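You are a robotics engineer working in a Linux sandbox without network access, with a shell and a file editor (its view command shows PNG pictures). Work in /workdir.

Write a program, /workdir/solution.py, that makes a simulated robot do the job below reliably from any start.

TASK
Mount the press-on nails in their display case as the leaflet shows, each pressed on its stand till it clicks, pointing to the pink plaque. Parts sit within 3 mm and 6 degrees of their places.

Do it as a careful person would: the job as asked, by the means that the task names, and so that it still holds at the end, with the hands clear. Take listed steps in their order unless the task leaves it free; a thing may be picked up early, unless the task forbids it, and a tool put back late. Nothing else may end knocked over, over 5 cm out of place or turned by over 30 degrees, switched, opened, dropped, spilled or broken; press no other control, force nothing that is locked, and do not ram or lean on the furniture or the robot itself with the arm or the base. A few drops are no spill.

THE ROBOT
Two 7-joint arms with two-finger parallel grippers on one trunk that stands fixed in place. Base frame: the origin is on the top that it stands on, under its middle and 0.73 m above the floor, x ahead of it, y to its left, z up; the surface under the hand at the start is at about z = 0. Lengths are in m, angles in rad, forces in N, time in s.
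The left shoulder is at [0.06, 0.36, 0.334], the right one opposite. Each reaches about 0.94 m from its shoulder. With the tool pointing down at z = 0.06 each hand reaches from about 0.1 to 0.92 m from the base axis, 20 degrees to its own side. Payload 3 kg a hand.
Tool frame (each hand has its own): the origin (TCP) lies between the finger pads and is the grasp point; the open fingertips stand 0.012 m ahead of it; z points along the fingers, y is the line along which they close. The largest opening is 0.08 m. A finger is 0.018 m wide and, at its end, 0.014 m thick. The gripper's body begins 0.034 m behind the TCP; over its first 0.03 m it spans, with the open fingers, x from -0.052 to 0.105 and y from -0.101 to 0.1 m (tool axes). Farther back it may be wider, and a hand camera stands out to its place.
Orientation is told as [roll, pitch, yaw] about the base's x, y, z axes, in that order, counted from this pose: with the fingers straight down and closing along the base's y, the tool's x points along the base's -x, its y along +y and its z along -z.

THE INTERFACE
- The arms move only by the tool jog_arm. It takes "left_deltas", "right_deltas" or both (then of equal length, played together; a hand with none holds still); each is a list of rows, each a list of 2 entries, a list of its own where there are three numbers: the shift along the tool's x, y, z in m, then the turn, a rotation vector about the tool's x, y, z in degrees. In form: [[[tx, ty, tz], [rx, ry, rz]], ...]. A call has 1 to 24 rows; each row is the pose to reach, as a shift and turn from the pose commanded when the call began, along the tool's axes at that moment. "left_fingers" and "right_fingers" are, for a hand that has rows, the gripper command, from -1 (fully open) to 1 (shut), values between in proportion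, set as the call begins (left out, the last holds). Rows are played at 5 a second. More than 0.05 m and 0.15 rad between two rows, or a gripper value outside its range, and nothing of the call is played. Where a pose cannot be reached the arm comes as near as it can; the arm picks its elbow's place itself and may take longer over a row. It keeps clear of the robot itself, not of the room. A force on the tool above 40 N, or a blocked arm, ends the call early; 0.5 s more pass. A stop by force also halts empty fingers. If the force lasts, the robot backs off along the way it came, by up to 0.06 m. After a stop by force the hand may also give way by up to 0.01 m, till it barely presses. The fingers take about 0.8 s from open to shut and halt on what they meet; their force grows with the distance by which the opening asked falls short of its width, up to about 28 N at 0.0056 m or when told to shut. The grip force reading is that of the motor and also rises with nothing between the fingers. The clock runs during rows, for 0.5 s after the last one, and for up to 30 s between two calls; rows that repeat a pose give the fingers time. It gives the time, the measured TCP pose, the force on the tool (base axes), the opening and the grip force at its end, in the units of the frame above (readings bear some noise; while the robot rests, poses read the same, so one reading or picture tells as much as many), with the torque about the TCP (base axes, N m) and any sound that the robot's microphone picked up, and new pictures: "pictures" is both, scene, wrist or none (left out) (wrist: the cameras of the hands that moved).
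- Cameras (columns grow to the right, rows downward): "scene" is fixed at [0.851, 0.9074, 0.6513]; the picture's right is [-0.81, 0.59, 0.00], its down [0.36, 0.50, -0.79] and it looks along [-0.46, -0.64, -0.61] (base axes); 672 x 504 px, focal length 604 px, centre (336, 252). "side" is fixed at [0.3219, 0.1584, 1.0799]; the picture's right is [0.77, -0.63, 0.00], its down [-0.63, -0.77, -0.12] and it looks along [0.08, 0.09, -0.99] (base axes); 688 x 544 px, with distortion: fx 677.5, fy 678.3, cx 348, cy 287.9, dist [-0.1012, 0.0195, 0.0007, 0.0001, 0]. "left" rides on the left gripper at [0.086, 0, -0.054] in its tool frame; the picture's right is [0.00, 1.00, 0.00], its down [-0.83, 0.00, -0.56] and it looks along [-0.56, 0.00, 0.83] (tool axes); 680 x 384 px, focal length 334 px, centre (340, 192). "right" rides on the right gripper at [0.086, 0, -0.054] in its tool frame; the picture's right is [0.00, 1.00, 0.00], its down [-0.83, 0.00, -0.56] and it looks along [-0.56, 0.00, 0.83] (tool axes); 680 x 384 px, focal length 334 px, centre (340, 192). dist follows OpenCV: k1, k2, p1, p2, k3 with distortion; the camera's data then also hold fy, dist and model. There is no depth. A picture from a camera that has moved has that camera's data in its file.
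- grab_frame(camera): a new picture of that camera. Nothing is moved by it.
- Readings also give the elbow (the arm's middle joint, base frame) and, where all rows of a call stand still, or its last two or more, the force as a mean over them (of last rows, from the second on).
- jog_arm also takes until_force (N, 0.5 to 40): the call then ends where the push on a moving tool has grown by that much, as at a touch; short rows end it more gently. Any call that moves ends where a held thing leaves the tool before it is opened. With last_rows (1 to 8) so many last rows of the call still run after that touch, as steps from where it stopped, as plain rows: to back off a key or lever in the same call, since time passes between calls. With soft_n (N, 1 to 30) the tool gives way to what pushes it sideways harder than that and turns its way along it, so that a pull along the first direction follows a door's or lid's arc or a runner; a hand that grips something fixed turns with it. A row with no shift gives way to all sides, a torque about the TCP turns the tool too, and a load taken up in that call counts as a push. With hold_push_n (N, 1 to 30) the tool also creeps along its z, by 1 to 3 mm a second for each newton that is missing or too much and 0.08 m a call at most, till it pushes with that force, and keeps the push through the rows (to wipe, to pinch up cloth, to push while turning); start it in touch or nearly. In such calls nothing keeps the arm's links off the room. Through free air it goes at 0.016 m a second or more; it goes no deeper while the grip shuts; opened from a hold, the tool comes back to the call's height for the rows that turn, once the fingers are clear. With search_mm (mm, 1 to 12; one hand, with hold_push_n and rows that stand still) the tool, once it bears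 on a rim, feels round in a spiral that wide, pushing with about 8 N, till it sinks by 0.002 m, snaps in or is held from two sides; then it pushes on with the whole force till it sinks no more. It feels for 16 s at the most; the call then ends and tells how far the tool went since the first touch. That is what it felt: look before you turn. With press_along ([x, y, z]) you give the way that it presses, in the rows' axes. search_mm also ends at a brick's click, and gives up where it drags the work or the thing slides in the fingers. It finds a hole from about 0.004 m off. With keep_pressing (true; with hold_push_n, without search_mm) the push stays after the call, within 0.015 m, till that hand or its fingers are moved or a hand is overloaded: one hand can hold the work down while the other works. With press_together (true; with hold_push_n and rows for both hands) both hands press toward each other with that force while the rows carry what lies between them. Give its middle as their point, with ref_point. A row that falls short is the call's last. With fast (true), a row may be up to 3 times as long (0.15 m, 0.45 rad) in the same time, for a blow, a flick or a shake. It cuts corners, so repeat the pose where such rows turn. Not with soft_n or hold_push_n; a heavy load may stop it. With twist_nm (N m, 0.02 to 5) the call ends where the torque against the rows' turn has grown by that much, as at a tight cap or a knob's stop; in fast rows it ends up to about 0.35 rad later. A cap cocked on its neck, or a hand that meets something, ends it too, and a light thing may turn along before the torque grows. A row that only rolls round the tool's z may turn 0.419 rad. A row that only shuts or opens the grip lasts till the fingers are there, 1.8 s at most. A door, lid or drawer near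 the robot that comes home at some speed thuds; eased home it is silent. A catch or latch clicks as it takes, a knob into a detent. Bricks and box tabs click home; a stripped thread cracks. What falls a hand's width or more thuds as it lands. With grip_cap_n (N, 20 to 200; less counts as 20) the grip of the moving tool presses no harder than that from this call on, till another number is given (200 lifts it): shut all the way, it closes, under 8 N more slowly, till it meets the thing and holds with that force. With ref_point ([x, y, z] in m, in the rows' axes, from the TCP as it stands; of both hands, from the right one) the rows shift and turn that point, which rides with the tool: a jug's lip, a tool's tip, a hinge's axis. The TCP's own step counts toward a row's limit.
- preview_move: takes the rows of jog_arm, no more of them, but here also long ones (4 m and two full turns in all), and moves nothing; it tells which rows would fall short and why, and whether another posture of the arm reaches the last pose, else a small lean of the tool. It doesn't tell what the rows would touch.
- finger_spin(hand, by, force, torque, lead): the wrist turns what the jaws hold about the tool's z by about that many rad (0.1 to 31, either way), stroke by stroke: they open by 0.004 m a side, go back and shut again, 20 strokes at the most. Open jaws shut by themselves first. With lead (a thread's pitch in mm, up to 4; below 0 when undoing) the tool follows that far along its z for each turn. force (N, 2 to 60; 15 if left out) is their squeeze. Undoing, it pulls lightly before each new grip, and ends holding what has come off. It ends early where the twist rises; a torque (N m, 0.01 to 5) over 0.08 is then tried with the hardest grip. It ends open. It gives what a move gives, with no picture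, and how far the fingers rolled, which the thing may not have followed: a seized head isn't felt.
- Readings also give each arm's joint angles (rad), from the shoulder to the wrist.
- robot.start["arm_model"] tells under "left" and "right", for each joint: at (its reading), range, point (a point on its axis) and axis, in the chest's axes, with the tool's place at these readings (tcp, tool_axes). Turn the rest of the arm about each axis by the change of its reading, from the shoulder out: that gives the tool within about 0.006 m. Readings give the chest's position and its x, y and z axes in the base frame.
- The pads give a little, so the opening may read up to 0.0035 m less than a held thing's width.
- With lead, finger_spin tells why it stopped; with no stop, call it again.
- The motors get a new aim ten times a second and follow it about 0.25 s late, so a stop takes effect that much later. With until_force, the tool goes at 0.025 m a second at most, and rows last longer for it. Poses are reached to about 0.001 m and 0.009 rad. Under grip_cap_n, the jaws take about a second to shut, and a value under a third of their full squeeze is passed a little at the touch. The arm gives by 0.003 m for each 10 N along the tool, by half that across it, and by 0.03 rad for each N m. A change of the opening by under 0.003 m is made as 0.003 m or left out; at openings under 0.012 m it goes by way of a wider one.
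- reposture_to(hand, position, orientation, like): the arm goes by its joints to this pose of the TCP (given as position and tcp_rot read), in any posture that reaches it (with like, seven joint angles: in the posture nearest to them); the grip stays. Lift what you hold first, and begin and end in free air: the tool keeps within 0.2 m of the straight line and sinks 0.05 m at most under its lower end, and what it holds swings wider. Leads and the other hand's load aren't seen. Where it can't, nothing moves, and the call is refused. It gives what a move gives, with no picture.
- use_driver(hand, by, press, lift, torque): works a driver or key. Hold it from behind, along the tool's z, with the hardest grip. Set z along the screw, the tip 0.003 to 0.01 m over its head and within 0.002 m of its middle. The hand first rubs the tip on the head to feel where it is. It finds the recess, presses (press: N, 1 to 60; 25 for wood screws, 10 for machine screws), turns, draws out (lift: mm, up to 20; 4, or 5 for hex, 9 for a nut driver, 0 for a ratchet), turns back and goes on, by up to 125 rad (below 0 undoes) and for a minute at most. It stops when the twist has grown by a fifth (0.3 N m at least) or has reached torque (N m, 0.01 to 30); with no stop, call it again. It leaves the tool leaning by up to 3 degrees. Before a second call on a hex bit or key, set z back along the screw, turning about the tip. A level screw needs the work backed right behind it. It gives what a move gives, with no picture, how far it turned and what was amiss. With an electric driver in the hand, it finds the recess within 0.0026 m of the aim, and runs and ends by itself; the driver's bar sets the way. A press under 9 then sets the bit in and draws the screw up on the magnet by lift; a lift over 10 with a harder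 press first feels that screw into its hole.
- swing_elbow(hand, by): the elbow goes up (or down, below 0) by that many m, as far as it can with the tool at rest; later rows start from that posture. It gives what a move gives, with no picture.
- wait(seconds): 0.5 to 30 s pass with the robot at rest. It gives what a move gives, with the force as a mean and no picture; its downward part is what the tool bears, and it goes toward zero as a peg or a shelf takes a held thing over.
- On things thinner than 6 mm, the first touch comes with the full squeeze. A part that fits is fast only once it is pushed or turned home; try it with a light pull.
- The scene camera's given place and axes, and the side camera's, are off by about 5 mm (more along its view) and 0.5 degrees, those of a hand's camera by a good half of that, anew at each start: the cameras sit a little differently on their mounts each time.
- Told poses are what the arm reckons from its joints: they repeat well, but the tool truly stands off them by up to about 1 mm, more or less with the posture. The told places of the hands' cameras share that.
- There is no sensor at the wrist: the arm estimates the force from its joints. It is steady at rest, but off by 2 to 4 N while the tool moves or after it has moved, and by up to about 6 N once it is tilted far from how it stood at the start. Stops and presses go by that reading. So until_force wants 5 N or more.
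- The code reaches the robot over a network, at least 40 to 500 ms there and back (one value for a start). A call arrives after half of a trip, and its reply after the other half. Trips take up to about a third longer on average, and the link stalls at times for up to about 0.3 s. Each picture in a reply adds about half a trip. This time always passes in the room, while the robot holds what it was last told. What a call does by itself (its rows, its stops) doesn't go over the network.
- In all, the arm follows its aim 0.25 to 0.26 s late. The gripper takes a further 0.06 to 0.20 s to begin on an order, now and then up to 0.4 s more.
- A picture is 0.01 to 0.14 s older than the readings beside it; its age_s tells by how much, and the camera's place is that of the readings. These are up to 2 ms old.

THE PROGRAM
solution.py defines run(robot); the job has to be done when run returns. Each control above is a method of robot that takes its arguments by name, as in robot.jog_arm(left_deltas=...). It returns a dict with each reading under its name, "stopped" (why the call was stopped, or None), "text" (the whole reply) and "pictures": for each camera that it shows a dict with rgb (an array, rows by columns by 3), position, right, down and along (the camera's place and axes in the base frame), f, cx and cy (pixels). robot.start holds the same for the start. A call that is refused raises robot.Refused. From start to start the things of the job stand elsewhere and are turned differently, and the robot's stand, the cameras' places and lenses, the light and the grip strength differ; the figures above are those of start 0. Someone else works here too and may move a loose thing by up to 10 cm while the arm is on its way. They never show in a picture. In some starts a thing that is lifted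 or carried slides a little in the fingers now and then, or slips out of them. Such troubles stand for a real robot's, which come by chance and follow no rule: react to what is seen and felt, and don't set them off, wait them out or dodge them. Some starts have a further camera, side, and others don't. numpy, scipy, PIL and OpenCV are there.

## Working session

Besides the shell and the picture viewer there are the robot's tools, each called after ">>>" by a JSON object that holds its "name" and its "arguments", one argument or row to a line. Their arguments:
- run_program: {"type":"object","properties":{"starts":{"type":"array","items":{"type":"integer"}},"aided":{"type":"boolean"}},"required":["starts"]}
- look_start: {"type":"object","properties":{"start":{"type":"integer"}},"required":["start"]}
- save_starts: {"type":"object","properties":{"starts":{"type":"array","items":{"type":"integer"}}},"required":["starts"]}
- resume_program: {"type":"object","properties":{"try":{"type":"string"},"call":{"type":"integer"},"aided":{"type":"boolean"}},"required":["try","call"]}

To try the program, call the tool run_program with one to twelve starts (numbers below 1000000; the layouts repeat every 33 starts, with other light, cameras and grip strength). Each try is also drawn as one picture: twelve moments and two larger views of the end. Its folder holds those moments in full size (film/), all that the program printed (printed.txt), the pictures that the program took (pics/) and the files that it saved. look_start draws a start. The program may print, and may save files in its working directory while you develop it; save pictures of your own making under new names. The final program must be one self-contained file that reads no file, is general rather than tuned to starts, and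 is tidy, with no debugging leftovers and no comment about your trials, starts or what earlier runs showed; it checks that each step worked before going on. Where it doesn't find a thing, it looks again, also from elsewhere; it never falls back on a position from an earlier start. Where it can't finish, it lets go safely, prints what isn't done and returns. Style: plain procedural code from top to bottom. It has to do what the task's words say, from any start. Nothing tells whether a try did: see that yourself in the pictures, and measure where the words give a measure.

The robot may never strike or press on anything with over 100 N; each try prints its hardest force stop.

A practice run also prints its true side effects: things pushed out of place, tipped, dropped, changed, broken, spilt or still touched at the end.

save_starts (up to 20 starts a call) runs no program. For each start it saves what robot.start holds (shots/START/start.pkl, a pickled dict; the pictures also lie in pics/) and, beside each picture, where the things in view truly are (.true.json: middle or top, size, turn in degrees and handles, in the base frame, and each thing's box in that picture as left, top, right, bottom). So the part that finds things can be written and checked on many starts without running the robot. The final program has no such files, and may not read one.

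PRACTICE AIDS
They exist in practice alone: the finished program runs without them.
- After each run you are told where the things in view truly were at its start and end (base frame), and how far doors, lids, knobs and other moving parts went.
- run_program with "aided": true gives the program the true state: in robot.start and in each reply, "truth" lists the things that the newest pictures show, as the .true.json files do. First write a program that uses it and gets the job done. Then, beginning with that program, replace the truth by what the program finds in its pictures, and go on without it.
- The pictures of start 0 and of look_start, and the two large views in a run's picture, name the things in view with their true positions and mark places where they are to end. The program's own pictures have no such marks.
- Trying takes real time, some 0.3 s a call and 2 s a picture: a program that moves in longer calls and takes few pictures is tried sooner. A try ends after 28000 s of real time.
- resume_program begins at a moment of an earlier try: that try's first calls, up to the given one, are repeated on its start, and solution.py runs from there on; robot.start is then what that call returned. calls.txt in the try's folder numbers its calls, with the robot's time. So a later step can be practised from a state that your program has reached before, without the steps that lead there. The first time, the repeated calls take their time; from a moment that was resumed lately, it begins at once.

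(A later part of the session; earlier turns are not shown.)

```bash
cd /workdir && cat src/c_plan.py src/d_move.py
```

```text
# ---------------------------------------------------------------- choosing postures

HOVER = at(z=0.09)
HAND_BALLS = ARM_BALLS[ARM_BALLS[:, 0] == 6, 1:]


def finger_balls(opening):
    return np.array([[0, side * (opening / 2 + out), z, radius] for side in (1, -1)
                     for out, z, radius in ((0.007, 0.004, 0.008), (0.013, -0.018, 0.012))])


def ball_gap(tools, balls, planes):
    """How far some balls that ride with the tool stay from these solids, over all the poses."""
    return min((distance_to(planes, placed(tool, balls[:, :3])) - balls[:, 3]).min() for tool in tools)


def room_gap(hand, joints, planes):
    """For each posture, how far the arm stays from the room."""
    centres = arm_balls(hand, joints)[:, 3:]
    return (np.minimum(distance_to(planes, centres), centres[..., 2]) - ARM_BALLS[3:, 4]).min(1)


def rest_posture(hand):
    """Folded out of the other arm's way."""
    if hand == state["near"]:
        return np.array([-1.3, -0.1, 0, 2.3, 0, 0.95, -0.8])
    return np.array([0.15, -0.95, 0, 2.85, 0, 1.25, -0.6])


def usable_postures(hand, tool, planes, least_slack=0.14, least_gap=0.028):
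    """The postures that can be used for a tool pose, and how awkward each is."""
    joints = postures(hand, tool)
    slack = np.minimum(joints - LOW, HIGH - joints).min(1)
    usable = (np.abs(joints[:, 2]) < 1.5) & (slack > least_slack)
    if not usable.any():
        return joints[usable], slack[usable]
    joints, slack = joints[usable], slack[usable]
    own = own_gap(hand, joints, rest_posture(OTHER[hand]))
    room = room_gap(hand, joints, planes)
    cost = (4 * np.maximum(0.25 - slack, 0) + 40 * np.maximum(0.05 - own, 0) + 60 * np.maximum(0.015 - room, 0)
            + 0.5 * np.maximum(np.abs(joints[:, 4]) - 0.8, 0) + 0.3 * np.abs(joints[:, 2])
            + 3 * np.maximum(0.8 - joints[:, 3], 0))
    cost += 4 * sum(other == hand and apart(pose, tool) < 0.015 and np.trace(pose[:3, :3].T @ tool[:3, :3]) > 2.99
                    for other, pose in state["failed"])
    usable = (own > least_gap) & (room > 0.003)
    return joints[usable], cost[usable]


def reach(hand, tool, planes, opening):
    """The cost of working at a pose, and the posture from which to go down to it."""
    way = [at(z=rise) @ tool for rise in (0, 0.03, 0.06)]
    fingers = ball_gap(way, finger_balls(opening), planes)
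    if fingers < 0.0005 or ball_gap(way, HAND_BALLS, planes) < 0.003:
        return np.inf, None
    low, low_cost = usable_postures(hand, tool, planes, 0.05, 0.023)
    high, high_cost = usable_postures(hand, HOVER @ tool, planes) if len(low) else (low, low_cost)
    if not len(high):
        return np.inf, None
    change = np.abs(low[:, None] - high).max(-1)
    cost = low_cost[:, None] + 0.5 * high_cost + 2 * np.maximum(change - 0.3, 0)
    return cost.min() + 60 * max(0.008 - fingers, 0), high[cost.min(0).argmin()]


def finger_drop(tool):
    """How far the fingertips reach below the tool's origin."""
    return -(finger_pads(0)[0][1] * (1, 0, 1) @ tool[2, :3]).min()


def width_across(name):
    """The width of a thing where it is gripped."""
    return 2 * points_of(name)[:, 0].max() if name in NAILS else {"cover": 0.054, "base": 0.0695, "rack": 0.004}.get(name, 0.012)


def holds(name, pose, planes):
    """The ways to hold a thing as it rests: what each costs, the tool's pose in the thing's axes, the opening before."""
    lengthwise, opening, leans = pose[:3, 0], min(width_across(name) + 0.022, 0.08), (0, 0.25, -0.2)
    if name in NAILS:
        grips, lengthwise, opening = [(0, at(0, 0.002, -0.003))], pose[:3, 1], width_across(name) + 0.008
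        leans = (0, 0.15, -0.15, 0.3, -0.3, 0.45, -0.42, 0.6)
    elif name in STANDS and is_upright(pose):
        grips, leans = [(0, at(z=0.021))], (0, 0.25, -0.25, 0.5, -0.45, 0.75)
    elif name in STANDS:
        grips, lengthwise, leans = [(0, at(z=0.018))], pose[:3, 2], (-0.42, -0.3, -0.15, 0, 0.3, 0.6)
    elif name == "cover":
        grips = [(30 * abs(x), at(x, 0, 0.052)) for x in (0, -0.03, 0.03, -0.06, 0.06)]
    elif name == "base":
        grips = [(10 * abs(x), at(x, 0, 0.009)) for x in (0, -0.05, 0.05, -0.09, 0.09)]
    else:
        grips, lengthwise = [(0, rib @ at(z=-0.007)) for rib in state["free ribs"]], pose[:3, :3] @ state["rib way"]
    found = []
    for extra, grip in grips:
        point = (pose @ grip)[:3, 3]
        for yaw in math.atan2(lengthwise[1], lengthwise[0]) + np.array([0, math.pi]):
            floor = max(floor_under(placed(at(*point, yaw), (0, side * opening / 2, 0)), planes) for side in (1, -1))
            for lean in leans:
                tool = at(*point, yaw, lean) @ DOWNWARD @ at(z=-0.004)
                tool[2, 3] = max(tool[2, 3], floor + finger_drop(tool) + 0.001)
                found.append((extra + 3 * abs(lean), inverse(pose) @ tool, opening))
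    return found


def alike(name, pose):
    """The poses in which a thing is just as it is in this one."""
    return turned(pose, 16 if name in STANDS and is_upright(pose) else 2 if name == "cover" else 1)


def cheapest(hand, poses, hold, planes, opening):
    """Of some poses of a held thing, the handiest: its cost, the posture above it and the pose."""
    return min(((*reach(hand, pose @ hold, planes, opening), pose) for pose in poses), key=lambda option: option[0])


def obstacles(name, goal, things):
    """The solids for a hand that takes a thing to a goal: neither the thing nor the stand that it goes on."""
    return solids({other: pose for other, pose in things.items()
                   if other != name and (other not in STANDS or name not in NAILS or apart(pose, goal) > 0.005)})


def plan_transfer(name, goals, things, limit=np.inf):
    """The handiest way to take a thing to one of some goals, if there is one that costs less than the limit."""
    planes = obstacles(name, goals[0], things)
    ways = holds(name, things[name], planes)
    if len(alike(name, things[name])) > 1:
        ways = [way for way in ways if way[1][0, 0] < 0]
    options = [(extra + 0.6 * (hand != state["near"]), hand, hold, opening) for hand in SIDE for extra, hold, opening in ways]
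    best = {"cost": np.inf}
    for extra, hand, hold, opening in sorted(options, key=lambda option: option[0]):
        if extra + 0.3 > min(best["cost"], limit):
            break
        pick, joints, pose = cheapest(hand, alike(name, things[name]), hold, planes, opening)
        if extra + pick < min(best["cost"], limit):
            put, _, goal = cheapest(hand, goals, hold, planes, opening - 0.002)
            if extra + pick + put < min(best["cost"], limit):
                best = {"cost": extra + pick + put, "name": name, "hand": hand, "hold": hold, "opening": opening,
                        "joints": joints, "pose": pose, "goal": goal}
    return best


def free_spots(name, room, count):
    """Places on the table near a thing that are this far from everything else."""
    things = state["things"]
    spots = np.array([room_point(along, inward, 0.005) for along in np.arange(0.05, 0.85, 0.04)
                      for inward in np.arange(TABLE_EDGE + 0.14, 0.32, 0.04)])
    feet = np.linalg.norm(spots[:, None, :2] - TRUNK_BALLS[[0, 5, 10], :2], axis=-1).min(1)
    lack = np.maximum(room - distance_to(solids(without(things, name)), spots), 0) + np.maximum(0.3 - feet, 0) / 2
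    cost = 10 * lack + np.linalg.norm(spots - things[name][:3, 3], axis=1)
    found = []
    for _ in range(count):
        found.append(at(*spots[cost.argmin(), :2]))
        cost[np.linalg.norm(spots - spots[cost.argmin()], axis=1) < 0.09] = np.inf
    return found


def moved_to(name, pose):
    """The things as they would be with one of them elsewhere; nails on the rack go with it."""
    things = state["things"]
    riders = [nail for nail in NAILS if name == "rack" and nail in things and is_on_rib(things[nail])]
    return {**things, **{other: pose @ inverse(things[name]) @ things[other] for other in [name] + riders}}


def is_on_rib(pose):
    rack = state["things"].get("rack")
    return rack is not None and apart(pose, rack) < 0.085 and abs(pose[2, 3] - ON_RIB) < 0.005


def small_shifts(name):
    """Poses to which the base or the rack can be slid while staying close to where it was found."""
    home, things = state["home"][name], state["things"]
    others = solids({other: pose for other, pose in without(things, name).items() if other not in NAILS or not is_on_rib(pose)})
    rim = points_of(name) * (1, 1, 0) + (0, 0, 0.005)
    poses = [at(0.04 * math.cos(way), 0.04 * math.sin(way)) @ home @ at(yaw=yaw)
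             for yaw in (0, 0.22, -0.22, 0.42, -0.42) for way in np.arange(0, 6.2, math.pi / 4)]
    poses += [home @ at(yaw=yaw) for yaw in (0.42, -0.42)]

    def gap(pose):
        points = placed(pose, rim)
        feet = np.linalg.norm(points[:, None, :2] - TRUNK_BALLS[:10, :2], axis=-1) - TRUNK_BALLS[:10, 3]
        return min(distance_to(others, points).min(), feet.min())

    needed = min(0.008, gap(things[name]) - 0.001)
    return [pose for pose in poses
            if all(gap(things[name] @ nudge(share * between(things[name], pose))) > needed for share in (0.35, 0.7, 1))]


# ---------------------------------------------------------------- moving

def act(control, **arguments):
    """Call a control and keep track of the readings and of what is in the hand."""
    reply = getattr(state["robot"], control)(**arguments)
    state["reading"].update(reply)
    state["clicked"] |= "snap" in str(reply.get("heard"))
    held = state["held"]
    if held:
        state["things"][held["name"]] = tool_of(held["hand"]) @ inverse(held["hold"])
        if "left the tool" in (reply.get("stopped") or "") or width_of(held["hand"]) < 0.002:
            state["held"] = None
            state["aim"][held["hand"]] = tool_of(held["hand"])
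            forget(held["name"])
            raise Trouble(f"the {held['name']} slipped out of the fingers")
    return reply


def is_held(name):
    return bool(state["held"]) and state["held"]["name"] == name


def forget(name):
    """A thing is no longer where it was."""
    if name in state["things"]:
        state["last seen"][name] = state["things"].pop(name)
    state["placed"].pop(name, None)


def carried_balls(hand):
    """Balls that fill the fingers and what they hold, in the tool's axes."""
    balls, held = finger_balls(width_of(hand)), state["held"]
    if not held or held["hand"] != hand:
        return balls
    low, high = points_of(held["name"]).min(0), points_of(held["name"]).max(0)
    middles = (low + high) / 2 + np.outer(np.linspace(-0.4, 0.4, 5), (high[0] - low[0], 0, 0))
    return np.vstack([balls, np.insert(placed(inverse(held["hold"]), middles), 3, math.hypot(*(high - low)[1:]) / 2, 1)])


def route(hand, goal):
    """Postures that lead to the goal clear of everything, by straight joint moves."""
    start, rng, held = joints_of(hand), state["rng"], state["held"]
    planes, carried = solids(without(state["things"], held and held["name"])), carried_balls(hand)

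    def spare(joints):
        tips, axes = link_frames(hand, joints)[6]
        load = distance_to(planes, tips[:, None] + carried[:, :3] @ axes.swapaxes(1, 2)) - carried[:, 3]
        room = np.minimum(room_gap(hand, joints, planes), load.min(1))
        return np.minimum(own_gap(hand, joints, joints_of(OTHER[hand])) - 0.04, room - 0.025)

    ends = np.array([start, goal])
    tight = np.minimum(spare(ends), 0) - 0.002
    edge = min(TABLE_EDGE + 0.08, *link_frames(hand, ends)[6][0] @ state["inward"]) - 0.01 if held else -9

    def is_clear(a, b):
        joints = np.linspace(a, b, int(np.abs(b - a).max() / 0.04) + 2)
        needed = np.minimum((tight + 0.04 * np.abs(joints[:, None] - ends).max(-1)).min(1), 0)
        tips = link_frames(hand, joints)[6][0]
        astray = np.linalg.norm(tips - np.linspace(tips[0], tips[-1], len(tips)), axis=1).max()
        return (astray < 0.17 and tips[:, 2].min() > tips[[0, -1], 2].min() - 0.035
                and (tips @ state["inward"]).min() > edge and (spare(joints) >= needed).all())

    if is_clear(start, goal):
        return [goal]
    for spread in (0.15, 0.3, 0.6, 1.0):
        via = start + rng.uniform(-0.2, 1.2, (1500, 1)).clip(0, 1) * (goal - start) + rng.normal(0, spread, (1500, 7))
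        via[::2, [2, 4]] *= 0.3
        via[::2, 5] = math.pi - via[::2, 1] - via[::2, 3]
        via = via[((via > LOW + 0.05) & (via < HIGH - 0.05)).all(1)]
        nodes = np.vstack([ends, via[(spare(via) > 0.005) & (link_frames(hand, via)[6][0][:, 2] > 0.11)][:90]])
        tips, axes = link_frames(hand, nodes)[6]
        cost = np.linalg.norm(nodes[:, None] - nodes, axis=-1) + 2 + axes[:, 2, 2] + 3 * tips[:, 2]
        checked = set()
        for _ in range(400):
            before = dijkstra(cost, indices=0, return_predecessors=True)[1]
            if before[1] < 0:
                break
            chain = [1]
            while chain[0]:
                chain.insert(0, before[chain[0]])
            for a, b in zip(chain, chain[1:]):
                if (a, b) not in checked and not is_clear(nodes[a], nodes[b]):
                    cost[a, b] = cost[b, a] = 0
                    break
                checked.add((a, b))
            else:
                return list(nodes[chain[1:]])
    state["failed"].append((hand, pose_from(*link_frames(hand, goal)[6])))
    raise Trouble(f"there is no clear way for the {hand} arm")


def travel(hand, goal):
    """Take the arm through free air into a posture, once the other arm is folded away."""
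    other = OTHER[hand]
    if np.abs(joints_of(other) - rest_posture(other)).max() > 0.3:
        follow_route(other, rest_posture(other))
    follow_route(hand, goal)


def follow_route(hand, goal):
    """A leg that the robot refuses is gone in halves."""
    legs = route(hand, goal)
    while legs:
        tool = pose_from(*link_frames(hand, legs[0])[6])
        try:
            reply = act("reposture_to", hand=hand, position=tool[:3, 3].tolist(), like=legs[0].tolist(),
                        orientation=Rotation.from_matrix((tool @ DOWNWARD)[:3, :3]).as_euler("xyz").tolist())
        except state["robot"].Refused:
            if np.abs(legs[0] - joints_of(hand)).max() > 0.4 and len(legs) < 12:
                legs.insert(0, (legs[0] + joints_of(hand)) / 2)
            else:
                move(hand, tool)
                legs.pop(0)
            continue
        state["aim"][hand] = tool_of(hand) if reply["stopped"] else tool
        if reply["stopped"]:
            raise Trouble(f"the {hand} arm was stopped on its way: {reply['stopped']}")
        legs.pop(0)


def jog(hand, *poses, step=0.02, opening=None, **options):
    """Lead the tool straight through some poses and let it come to rest, or stop where the options say."""
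    aim = state["aim"][hand]
    rows = []
    for start, end in zip((aim,) + poses, poses):
        change = between(start, end)
        count = int(max(np.linalg.norm(change[:3]) / step, np.linalg.norm(change[3:]) / 0.1)) + 1
        rows += [between(aim, start @ nudge(change * (row + 1) / count)) for row in range(count)]
    rows = [[row[:3].tolist(), np.degrees(row[3:]).tolist()] for row in rows + rows[-1:]]
    if opening is not None:
        options[hand + "_fingers"] = float(np.clip(1 - opening / 0.04, -1, 1))
    reply = act("jog_arm", **{hand + "_deltas": rows}, **options)
    state["aim"][hand] = tool_of(hand) if reply["stopped"] or "out of reach" in reply["text"] else poses[-1]
    return reply


def move(hand, *poses, **options):
    """Jog through free air, and make sure of getting there."""
    reply = jog(hand, *poses, **options)
    if difference(tool_of(hand), poses[-1]) > 0.004:
        state["failed"].append((hand, poses[-1]))
        raise Trouble(f"the {hand} hand fell short: {reply['stopped'] or 'out of reach'}")


def touch_down(hand, depth, force=7):
    """Sink slowly till the tool meets something, by this depth at most; tells whether it did."""
    goal = at(z=-depth) @ state["aim"][hand]
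    reply = jog(hand, goal, step=max(0.003, depth / 22), until_force=force)
    if "out of reach" in reply["text"] and not reply["stopped"] and difference(tool_of(hand), goal) > 0.007:
        state["failed"].append((hand, goal))
        raise Trouble(f"the {hand} hand can't get low enough")
    return bool(reply["stopped"])


def set_fingers(hand, opening):
    jog(hand, state["aim"][hand], opening=opening)


def rise(hand, height):
    """Go straight up till the tool is at least this high."""
    if tool_of(hand)[2, 3] < height - 0.005:
        jog(hand, at(z=height - state["aim"][hand][2, 3]) @ state["aim"][hand])


def home_in(hand, pose, tolerance):
    """The joints stick, so go up and come down again till the fingers' middle is close enough to a pose's."""
    for _ in range(6):
        off = between(tool_of(hand), pose)
        if abs(off[1]) < tolerance and np.linalg.norm(off[:3]) < 0.001:
            return
        aim = state["aim"][hand] @ nudge(0.8 * off)
        move(hand, at(z=0.006) @ aim, aim, step=0.003)
```

```bash
cd /workdir && cat src/e_see.py src/f_find.py
```

```text
# ---------------------------------------------------------------- reading pictures

# A tint lies along a stretch of log(red / green), log(blue / green), and within a range of log brightness,
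# all counted from the table top's: from, to, spread, darkest, lightest.
TINTS = {"table": ((-0.025, 0.008), (0.05, -0.02), 0.024, -1.0, 1.5),
         "cover": ((-0.08, 0.012), (-0.14, 0.015), 0.022, -0.8, 0.2),
         "white": ((-0.2, -0.04), (-0.15, -0.085), 0.028, -0.55, 1.5),
         "dark": ((-0.22, 0.02), (-0.1, -0.03), 0.07, -5, -0.9),
         "wood": ((0.0, -0.3), (0.12, -0.5), 0.05, -1.4, 1),
         "gold": ((0.1, -0.8), (0.3, -1.5), 0.13, -2, 1),
         "plaque": ((0.2, 0.08), (0.65, 0.38), 0.06, -1.4, 1),
         "red": ((0.7, -0.05), (2.2, 0.4), 0.13, -2.2, 1),
         "blue": ((-0.35, 0.35), (-1.2, 1.0), 0.12, -2, 1),
         "purple": ((0.0, 0.35), (0.5, 1.2), 0.09, -2, 1),
         "green": ((-0.45, -0.15), (-1.7, -0.5), 0.1, -2, 1)}


def tint_maps(rgb, hand):
    """For each tint, how likely each pixel is to have it."""
    red, green, blue = np.log(cv2.GaussianBlur(rgb, (0, 0), 0.8) + 4).transpose(2, 0, 1)
    colour = np.stack([red - green, blue - green, (red + green + blue) / 3], -1)
    pink = (np.abs(colour[..., 0] + colour[..., 1] - 0.33) < 0.19) & (colour[..., 1] > -0.15) & (colour[..., 2] > 3.6)
    if pink.mean() > 0.06 and not is_held("cover"):
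        state["table tint"][hand] = np.median(colour[pink], 0)
    colour -= state["table tint"][hand]
    likely = {}
    for tint, (start, end, spread, darkest, lightest) in TINTS.items():
        stretch = np.float32(end) - np.float32(start)
        off = colour[..., :2] - np.float32(start)
        off -= (off @ stretch / (stretch @ stretch)).clip(0, 1)[..., None] * stretch
        misfit = (off ** 2).sum(-1) / spread ** 2 + ((colour[..., 2].clip(darkest, lightest) - colour[..., 2]) / 0.12) ** 2
        likely[tint] = (1 + misfit / 6) ** -4
    total = sum(likely.values()) + 0.004
    likely["pale"] = likely["white"] + likely["dark"] * (colour[..., 2] + 1.6).clip(0, 0.5) * 2
    likely["rim"] = total * ((cv2.morphologyEx(colour[..., 1], cv2.MORPH_BLACKHAT, np.ones((15, 15))) - 0.04) / 0.08).clip(0, 1)
    return {tint: value / total for tint, value in likely.items()}


def project(view, points):
    """The pixels of some points; far outside the picture for those behind the camera."""
    own = placed(inverse(view["camera"]), points)
    return view["centre"] + view["f"] * own[..., :2] / np.maximum(own[..., 2:], 0.01)


def sample(image, pixels):
    return cv2.remap(image, pixels.astype(np.float32), None, cv2.INTER_LINEAR)


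def blank_out(view, points, margin=2):
    """Leave the part of a picture that these points span out of account."""
    ahead = points[placed(inverse(view["camera"]), points)[:, 2] > 0.012]
    if len(ahead) > 2:
        hull = cv2.convexHull(project(view, ahead).round().astype(np.int32))
        cv2.fillConvexPoly(view["open"], hull, 0)
        cv2.polylines(view["open"], [hull], True, 0, 2 * margin)


def make_view(picture, hand):
    """A hand's picture with its camera's pose, its tints and the part that the robot doesn't hide."""
    rgb, tool, width = picture["rgb"].astype(np.float32), tool_of(hand), width_of(hand)
    view = {"rgb": rgb, "tool": tool, "width": width, "camera": tool @ state["mount"][hand], "f": picture["f"],
            "centre": np.array([picture["cx"], picture["cy"]]) - 0.5, "tints": tint_maps(rgb, hand),
            "open": np.ones(rgb.shape[:2], np.float32)}
    for side in (1, -1):
        tip = box(0.0176, 0.0146, -0.0056, 0.012, side * (width / 2 + 0.0073))
        root = np.vstack([box(0.021, 0.012, -0.0056, -0.0056, side * (width / 2 + 0.014)),
                          box(0.021, 0.016, -0.03, -0.03, side * (width / 2 + 0.02))])
        for points in (tip, root):
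            blank_out(view, placed(tool, points))
    others = np.c_[arm_balls(OTHER[hand], joints_of(OTHER[hand])), ARM_BALLS[:, 4]]
    corners = np.vstack([rings((1, 0), (0.7, 0.7), (0.7, -0.7))[::2], [[0, 0, 1]]])
    for ball in np.vstack([TRUNK_BALLS, others]):
        blank_out(view, (ball[:3] + ball[3] * corners).clip((-9, -9, 0), 9))
    blank_out(view, MAST_FOOT)
    blank_out(view, MAST_PLATE)
    return view


def outline(view, shape, pose):
    """Points on the shape's plain outline: in its own axes, their outward directions in the picture, their parts."""
    hulls = []
    for _, points, _ in shape:
        pixels = project(view, placed(pose, points))
        corners = cv2.convexHull(pixels.astype(np.float32), returnPoints=False).ravel()
        corners = np.r_[corners, corners[0]]
        sides = np.diff(pixels[corners], axis=0)
        lengths = np.linalg.norm(sides, axis=1) + 1e-9
        hulls.append((points[corners], pixels[corners[:-1]], sides[:, ::-1] * (1, -1) / lengths[:, None], lengths))
    found = []
    for index, ((tint, _, wall), (points, _, normals, lengths)) in enumerate(zip(shape, hulls)):
        run = np.r_[0, np.cumsum(lengths.clip(0, 100))]
        marks = np.arange(0.5, run[-1], 1 + run[-1] / 300)
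        own = np.stack([np.interp(marks, run, points[:, i]) for i in range(3)], 1)
        outward = normals[np.searchsorted(run, marks) - 1]
        pixels = project(view, placed(pose, own))
        plain = ((project(view, placed(pose, own - (0, 0, wall))) - pixels) * outward).sum(1) < 1
        for other, (_, corners, sides, _) in enumerate(hulls):
            if other > index or (other < index and wall >= 0 and shape[other][0] == tint):
                plain &= (pixels @ sides.T - (corners * sides).sum(1)).max(1) > 1
        found.append(np.c_[own, outward, np.full(len(own), index), pixels][plain])
    found = np.vstack(found + [np.full(8, -9)])
    found = found[sample(view["open"], found[None, :, 6:])[0] > 0.99]
    return found[:, :3], found[:, 3:5], found[:, 5].astype(int)


def edges(view, shape, pose, reach):
    """How far outward from the shape's outline the picture's edges lie, in pixels, and how clear they are."""
    own, outward, parts = outline(view, shape, pose)
    if not len(own):
        return own, outward, np.zeros(0), np.zeros(0), np.zeros(0)
    steps = np.arange(-reach - 2, reach + 2.1, 0.5)
    lines = project(view, placed(pose, own))[:, None] + steps[:, None] * outward[:, None]
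    tinted = np.choose(parts[:, None], [sample(view["tints"][tint], lines) for tint, _, _ in shape])
    usable = sample(view["open"], lines)
    drop = (tinted[:, :-8] + tinted[:, 1:-7] - tinted[:, 7:-1] - tinted[:, 8:]) / 2
    agreeing = drop[:, 2 * reach].clip(0, 1)
    if reach > 2:
        drop = drop * usable[:, :-8] * usable[:, 8:] * (1 - 0.6 * (steps[4:-4] / reach) ** 2)
        drop = cv2.GaussianBlur(drop, (5, 1), 0)
        return own, outward, steps[4:-4][drop.argmax(1)], drop.max(1).clip(0, 1), agreeing
    colours = sample(view["rgb"], lines)
    contrast = colours[:, 3:5].mean(1) - colours[:, -5:-3].mean(1)
    slope = np.einsum("nsc,nc->ns", colours[:, 2:-4] - colours[:, 4:-2], contrast).clip(0) ** 2 + 1e-6
    clear = (np.linalg.norm(contrast, axis=1) / (colours.mean((1, 2)) + 10) / 0.5).clip(0, 1)
    return own, outward, slope @ steps[3:-3] / slope.sum(1), clear * (0.3 + 0.7 * agreeing), agreeing


def fit(views, shape, guess, spread, reaches=(12, 8, 5, 3, 3, 2, 2, 2)):
    """Lay a shape on its edges in the pictures; spread is how far it may shift and turn in its own axes."""
    pose, spread = guess, np.array(spread) + 1e-7
    for reach in reaches:
        slopes, misses, weights = [], [], []
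        for view in views:
            own, outward, miss, clear, _ = edges(view, view.get("shape", shape), pose, reach)
            pixels = project(view, placed(pose, own))
            slopes.append(np.stack([((project(view, placed(pose @ nudge(1e-5 * axis), own)) - pixels) * outward).sum(1)
                                    for axis in np.eye(6)], 1) / 1e-5)
            misses.append(miss)
            weights.append(clear)
        slopes, misses, weights = np.vstack(slopes) * spread, np.concatenate(misses), np.concatenate(weights)
        change, scale = np.zeros(6), reach
        for _ in range(8):
            trust = weights / (1 + ((misses - slopes @ change) / scale) ** 2) ** 2 / reach
            change = np.linalg.solve(slopes.T * trust @ slopes + np.eye(6),
                                     slopes.T * trust @ misses - between(guess, pose) / spread)
            scale = max(0.7 * scale, reach / 4)
        pose = pose @ nudge(change * spread)
    return pose


def agreement(views, shape, pose):
    """The share of a shape's outline along which the pictures agree with it."""
    shares = np.concatenate([edges(view, view.get("shape", shape), pose, 2)[4] for view in views])
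    return shares.sum() / (len(shares) + 8)


def calibrate(hand, views):
    """Find from the fingers how the hand's camera sits on its mount."""
    own = [dict(view, camera=state["mount"][hand], shape=finger_pads(view["width"]), open=np.ones_like(view["open"]))
           for view in views]
    back = [dict(view, camera=np.eye(4), shape=[part(tint, placed(inverse(view["camera"]), points))
                                               for tint, points, _ in view["shape"]]) for view in own]
    error = fit(back, None, np.eye(4), [0.003] * 3 + [0.004] * 3, (20, 12, 8, 5, 3, 3, 2, 2, 2))
    state["mount"][hand] = state["mount"][hand] @ inverse(error)
    return agreement(back, None, error)


def hiding(views, *names):
    """Copies of the views in which these things are left out of account."""
    copies = [dict(view, open=view["open"].copy()) for view in views]
    for view in copies:
        for name in set(names) & set(state["things"]):
            points = placed(state["things"][name], points_of(name))
            blank_out(view, np.vstack([points, points * (1, 1, 0)]), 4)
    return copies


def stencils(shape, pose, cell):
    """For each tint of a shape: its lowest and highest level, and weights that answer to it in a picture from above."""
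    parts = [(tint, placed(pose, points)) for tint, points, _ in shape]
    extent = max(np.linalg.norm(points[:, :2], axis=1).max() for _, points in parts)
    rim = int((0.005 + 0.08 * extent) / cell)
    middle = int(extent / cell) + rim + 1
    labels = np.full((2 * middle + 1,) * 2, -1, np.int32)
    tints = list(dict.fromkeys(tint for tint, _ in parts))
    for tint, points in parts:
        hull = cv2.convexHull(((points[:, :2] / cell + middle) * 16).round().astype(np.int32))
        cv2.fillConvexPoly(labels, hull, tints.index(tint), shift=4)
    found = {}
    for index, tint in enumerate(tints):
        inside = labels == index
        around = cv2.dilate(inside.astype(np.uint8), cv2.getStructuringElement(cv2.MORPH_ELLIPSE, (2 * rim + 1,) * 2)) > inside
        heights = next({points[:, 2].min(), points[:, 2].max()} for own, points in parts if own == tint)
        found[tint] = heights, (inside / inside.sum() - around / around.sum()) * math.sqrt(inside.sum())
    total = sum(weights.clip(0).sum() for _, weights in found.values())
    return {tint: (heights, np.float32(weights / total)) for tint, (heights, weights) in found.items()}


def from_above(views, tint, grid):
    """How much of a tint the views show, on average, at each point of a level grid."""
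    total, weight = 0, 0.05
    for view in views:
        pixels = project(view, grid)
        seen = sample(view["open"], pixels)
        total, weight = total + sample(view["tints"][tint], pixels) * seen, weight + seen
    return total / weight


def search(views, shape, posture, middle, radius, count=1):
    """The likeliest poses of a shape near a point, best first, with their scores; posture is how it rests."""
    extent = max(np.linalg.norm(placed(posture, points)[:, :2], axis=1).max() for _, points, _ in shape)
    cell = 0.005 if extent > 0.2 else 0.002
    marks = np.arange(-radius - extent, radius + extent, cell)
    grid = np.stack(np.meshgrid(middle[0] + marks, middle[1] + marks), -1)
    tinted = {tint: np.min([from_above(views, tint, np.insert(grid, 2, height, -1)) for height in heights], 0)
              for tint, (heights, _) in stencils(shape, posture, cell).items()}
    yaws = np.linspace(0, 2 * math.pi, 1 if extent < 0.012 else 24 if extent < 0.05 else 72, endpoint=False)
    best, best_yaw = np.full(grid.shape[:2], -1.0), np.zeros(grid.shape[:2])
    for yaw in yaws:
        score = sum(cv2.filter2D(tinted[tint], -1, weights, borderType=cv2.BORDER_CONSTANT)
                    for tint, (_, weights) in stencils(shape, at(yaw=yaw) @ posture, cell).items())
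        best_yaw[score > best] = yaw
        best = np.maximum(best, score)
    inward = grid @ state["inward"][:2]
    best[(np.linalg.norm(grid - middle[:2], axis=-1) > radius) | (inward < TABLE_EDGE) | (inward > WALL)] = -1
    found = []
    for _ in range(count):
        peak = np.unravel_index(best.argmax(), best.shape)
        found.append((at(*grid[peak], yaw=best_yaw[peak]) @ posture, best[peak]))
        best[np.linalg.norm(grid - grid[peak], axis=-1) < max(0.02, extent / 3)] = -1
    return found


# ---------------------------------------------------------------- finding things

def look(hand):
    return make_view(act("grab_frame", camera=hand)["pictures"][hand], hand)


def view_from(hand, target, distance, leans=(0.59, 0.4, 0.2), yaws=np.arange(0, 6.2, math.pi / 6)):
    """Look at a point from the handiest posture; gives a list with that view, or an empty one."""
    held = state["held"]
    planes, options = solids(without(state["things"], held and held["name"])), []
    for yaw in yaws:
        for rank, lean in enumerate(leans):
            tool = at(*target, yaw, lean) @ DOWNWARD @ at(*-placed(CAMERA, (0, 0, distance)))
            if ball_gap([tool], carried_balls(hand), planes) > 0.02:
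                options += [(cost + 0.4 * rank + 0.15 * np.linalg.norm(joints - joints_of(hand)), joints)
                            for joints, cost in zip(*usable_postures(hand, tool, planes))]
    if not options:
        return []
    travel(hand, min(options, key=lambda option: option[0])[1])
    return [look(hand)]


def learn_camera(hand):
    """Look at the fingers at several openings, over the table."""
    for along in (0.65, 0.4, 0.15):
        if hand in state["calibrated"]:
            return
        views = view_from(hand, room_point(along * (1 if hand == state["near"] else 0.6), 0.05), 0.44)
        for opening in (0.012, 0.03):
            set_fingers(hand, opening)
            views.append(look(hand))
        state["mount"][hand] = CAMERA
        if calibrate(hand, views) > 0.4:
            state["calibrated"].add(hand)
        set_fingers(hand, 0.08)


def looks_of(name):
    """A thing's shape as it shows close up: the cover's rim, a stand down to its hole, the base with what is in it."""
    if name == "cover":
        return COVER_RIM
    if name in STANDS and name in state["placed"]:
        return [part("gold", rings((0.011, 0.0075)))] + shape_of(name)[1:]
    if name != "base":
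        return shape_of(name)
    inside = without(state["placed"], "cover")
    holes = [hole for index, hole in enumerate(shape_of(name)[3:]) if stand_in(index) is None]
    return shape_of(name)[:3] + holes + [part(tint, placed(place, points)) for other, place in inside.items()
                                         for tint, points, _ in looks_of(other)]


def stand_in(index):
    """The stand that is seated in a hole."""
    return next((name for name, place in state["placed"].items() if name in STANDS and apart(place, seat(index)) < 0.01), None)


def note(name, pose):
    """Take down where a thing is; what is set in the base goes with it."""
    state["things"][name] = pose
    if name == "base":
        state["things"].update({other: pose @ place for other, place in state["placed"].items()})


def play_of(name, pose, shift):
    """How far a resting thing may be from where it is thought to be, as shifts and turns in its own axes."""
    if name in STANDS:
        return [shift, shift, 0.0005, 0, 0, 0] if is_upright(pose) else [0.001, shift, shift, 40 * shift, 0.05, 0]
    if name in NAILS:
        tilt = 0.005 if is_on_rib(pose) else 0.03
        return [shift, shift, 0.0005, tilt, tilt, 30 * shift]
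    return [shift, shift, 0.0005, 0.002, 0.002, 5 * shift]


def rivals(name, pose):
    """The poses for which this one is easily taken."""
    if name in NAILS and not is_on_rib(pose):
        return turned(pose, 2) + turned(pose @ at(pitch=math.pi), 2)
    return turned(pose, 2 if name in ("leaflet", *NAILS) else 1)


def guesses(name, views, middle, radius):
    """The likely poses of a thing near a point, in all the ways in which it may rest."""
    things, fell = state["things"], name in state["last seen"]
    shape = shape_of(name) if name == "cover" else looks_of(name)
    rests = [at(z=ON_RIB if name in NAILS else 0)]
    if name in NAILS and fell:
        rests += [at(z=0.003), at(z=0.071)]
    if name in STANDS and fell:
        rests += [LYING, at(z=0.016) @ LYING]
    found = [(score, pose, rest) for rest in rests for pose, score in search(views, shape, rest, middle, radius, 1 + fell)]
    log("guesses", name, ["%.2f" % entry[0] for entry in found])
    ground = solids({other: things[other] for other in ("base", "rack", "cover") if other in things and other != name})
    poses = []
    for score, pose, rest in found:
        if score > max(0.18, 0.7 * max(entry[0] for entry in found)):
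            if name in NAILS and not fell or is_on_rib(pose):
                poses.append(pose)
            if fell and name in NAILS + STANDS:
                floor = floor_under(placed(pose, (0, 0, 0.015 * (name in STANDS))) + (0, 0, 0.04), ground)
                poses.append(at(z=floor + (0.003 if name in NAILS else 0 if is_upright(pose) else LYING[2, 3]) - pose[2, 3]) @ pose)
            elif name not in NAILS:
                poses += turned(pose, 2 if name == "base" else 1)
    return poses


def uncluttered(name, views):
    """The views without the things that could be taken for this one or that hide it."""
    others = ["leaflet"] + (["base"] if name == "cover" else [*STANDS] if name in STANDS else [])
    others += [other for other in NAILS + STANDS if is_held(other)]
    return hiding(views, *(other for other in others if other != name))


def best_fit(name, views, shape, poses, shift, reaches):
    """Fit a thing from several poses and their rivals; gives the best agreement and its pose."""
    fits = [fit(views, shape, guess, play_of(name, guess, shift), reaches) for pose in poses for guess in rivals(name, pose)]
    log("fits", name, ["%.2f" % agreement(views, shape, pose) for pose in fits])
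    return max(((agreement(views, shape, pose), pose) for pose in fits), key=lambda entry: entry[0], default=(0, None))


def find(name, views, middle, radius):
    """Look for a thing near a point in views from above."""
    views = uncluttered(name, views)
    if name in STANDS and name not in state["last seen"]:
        views = hiding(views, "rack")
    shift, reaches = (0.03, (60, 40, 40, 25, 25, 12, 8, 5, 3)) if name == "leaflet" else (0.006, (12, 8, 5, 3, 3))
    shape = shape_of(name) if name == "cover" else looks_of(name)
    share, pose = best_fit(name, views, shape, guesses(name, views, middle, radius), shift, reaches)
    if share > (0.08 if name == "cover" else 0.2):
        note(name, pose)
        state["home"][name] = pose
        log("found", name, error=(name, pose))


def missing():
    return [name for name in ("leaflet", "base", "rack", "cover", *STANDS, *NAILS) if name not in state["things"]]


def survey(hand, offset):
    """Look over the whole table for the things whose places aren't known."""
    things, views = state["things"], []
    for along, inward in ((0.68, -0.07), (0.68, 0.18), (0.4, 0.18), (0.12, 0.18), (0.12, -0.07), (0.4, -0.07)):
        views += view_from(hand, room_point(along + offset[0], inward + offset[1]), 0.44)
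    if "leaflet" not in things:
        facing = math.atan2(state["inward"][1], state["inward"][0]) + np.array([0, -0.3, 0.3])
        views += view_from(hand, room_point(0.45 + offset[0], 0.42, 0.1), 0.5, (0, -0.2, 0.2), facing)
    for name in missing():
        if name == "leaflet":
            find(name, views, room_point(0.45, 0.45), 0.25)
        elif name not in NAILS or name in state["last seen"]:
            find(name, views, room_point(0.42, 0.08), 0.56)
        elif "rack" in things:
            find(name, views, things["rack"][:3, 3], 0.09)


def find_missing():
    """Look for what isn't known: round the place where it was last seen, then everywhere and from other sides."""
    hand = state["held"]["hand"] if state["held"] else state["near"]
    for name in missing():
        if name in state["last seen"] and name not in state["things"]:
            middle = state["last seen"][name][:3, 3] * (1, 1, 0)
            views = [view for side in (1, -1) for view in view_from(hand, middle + side * 0.06 * state["along"], 0.3)]
            if views:
                find(name, views, middle, 0.2)
    for offset in ((0, 0), (0.1, -0.07), (-0.1, 0.05)):
        if missing():
            learn_camera(hand)
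            survey(hand, offset)
    if missing():
        raise Trouble("can't find the " + ", ".join(missing()))


def confirm(name, views):
    """Fit a thing anew to one close view or two; raises Trouble if it isn't there."""
    views, guess, shape = uncluttered(name, views), state["things"][name], looks_of(name)
    poses = [guess] + [guess @ at(way * PITCH) for way in (1, -1) if name == "base" and len(views) == 1]
    pose = best_fit(name, views, shape, poses, 0.004 / len(views), (20, 12, 8, 5, 3, 3, 2, 2, 2)[2 * len(views) - 2:])[1]
    share = agreement(views[-1:], shape[2:] if name == "cover" else shape, pose)
    log("confirm", name, "agreement %.2f" % share, "moved", between(guess, pose), error=(name, pose))
    if share < (0.15 if is_held("cover") else 0.28):
        if name in NAILS and is_on_rib(guess):
            forget("rack")
        forget(name)
        raise Trouble(f"the {name} isn't where it was")
    note(name, pose)
    return pose


def check_hold(view):
    """See how the held thing sits between the fingers, where it may have slid down or swung."""
    held = state["held"]
    name, guess = held["name"], state["things"][held["name"]]
    play = ([0.0004, 0.0003, 0.003, 0.03, 0.05, 0] if name in STANDS else
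            [0.0003, 0.0008, 0.002, 0.05, 0.2, 0.05] if name in NAILS else [0.003, 0.0003, 0.003, 0.002, 0.05, 0.005])
    fits = [fit([view], looks_of(name), at(z=-sunk) @ guess, play, (10, 6, 4, 3, 2, 2, 2)) for sunk in (0, 0.005)]
    pose = max(fits, key=lambda pose: agreement([view], looks_of(name), pose))
    log("in hand", name, "agreement %.2f" % agreement([view], looks_of(name), pose), "moved", between(guess, pose), error=(name, pose))
    held["sure"] = agreement([view], looks_of(name), pose) > 0.15
    if not held["sure"]:
        raise Trouble(f"the {name} has shifted in the fingers")
    held["hold"] = inverse(pose) @ view["tool"]
    state["things"][name] = pose
```

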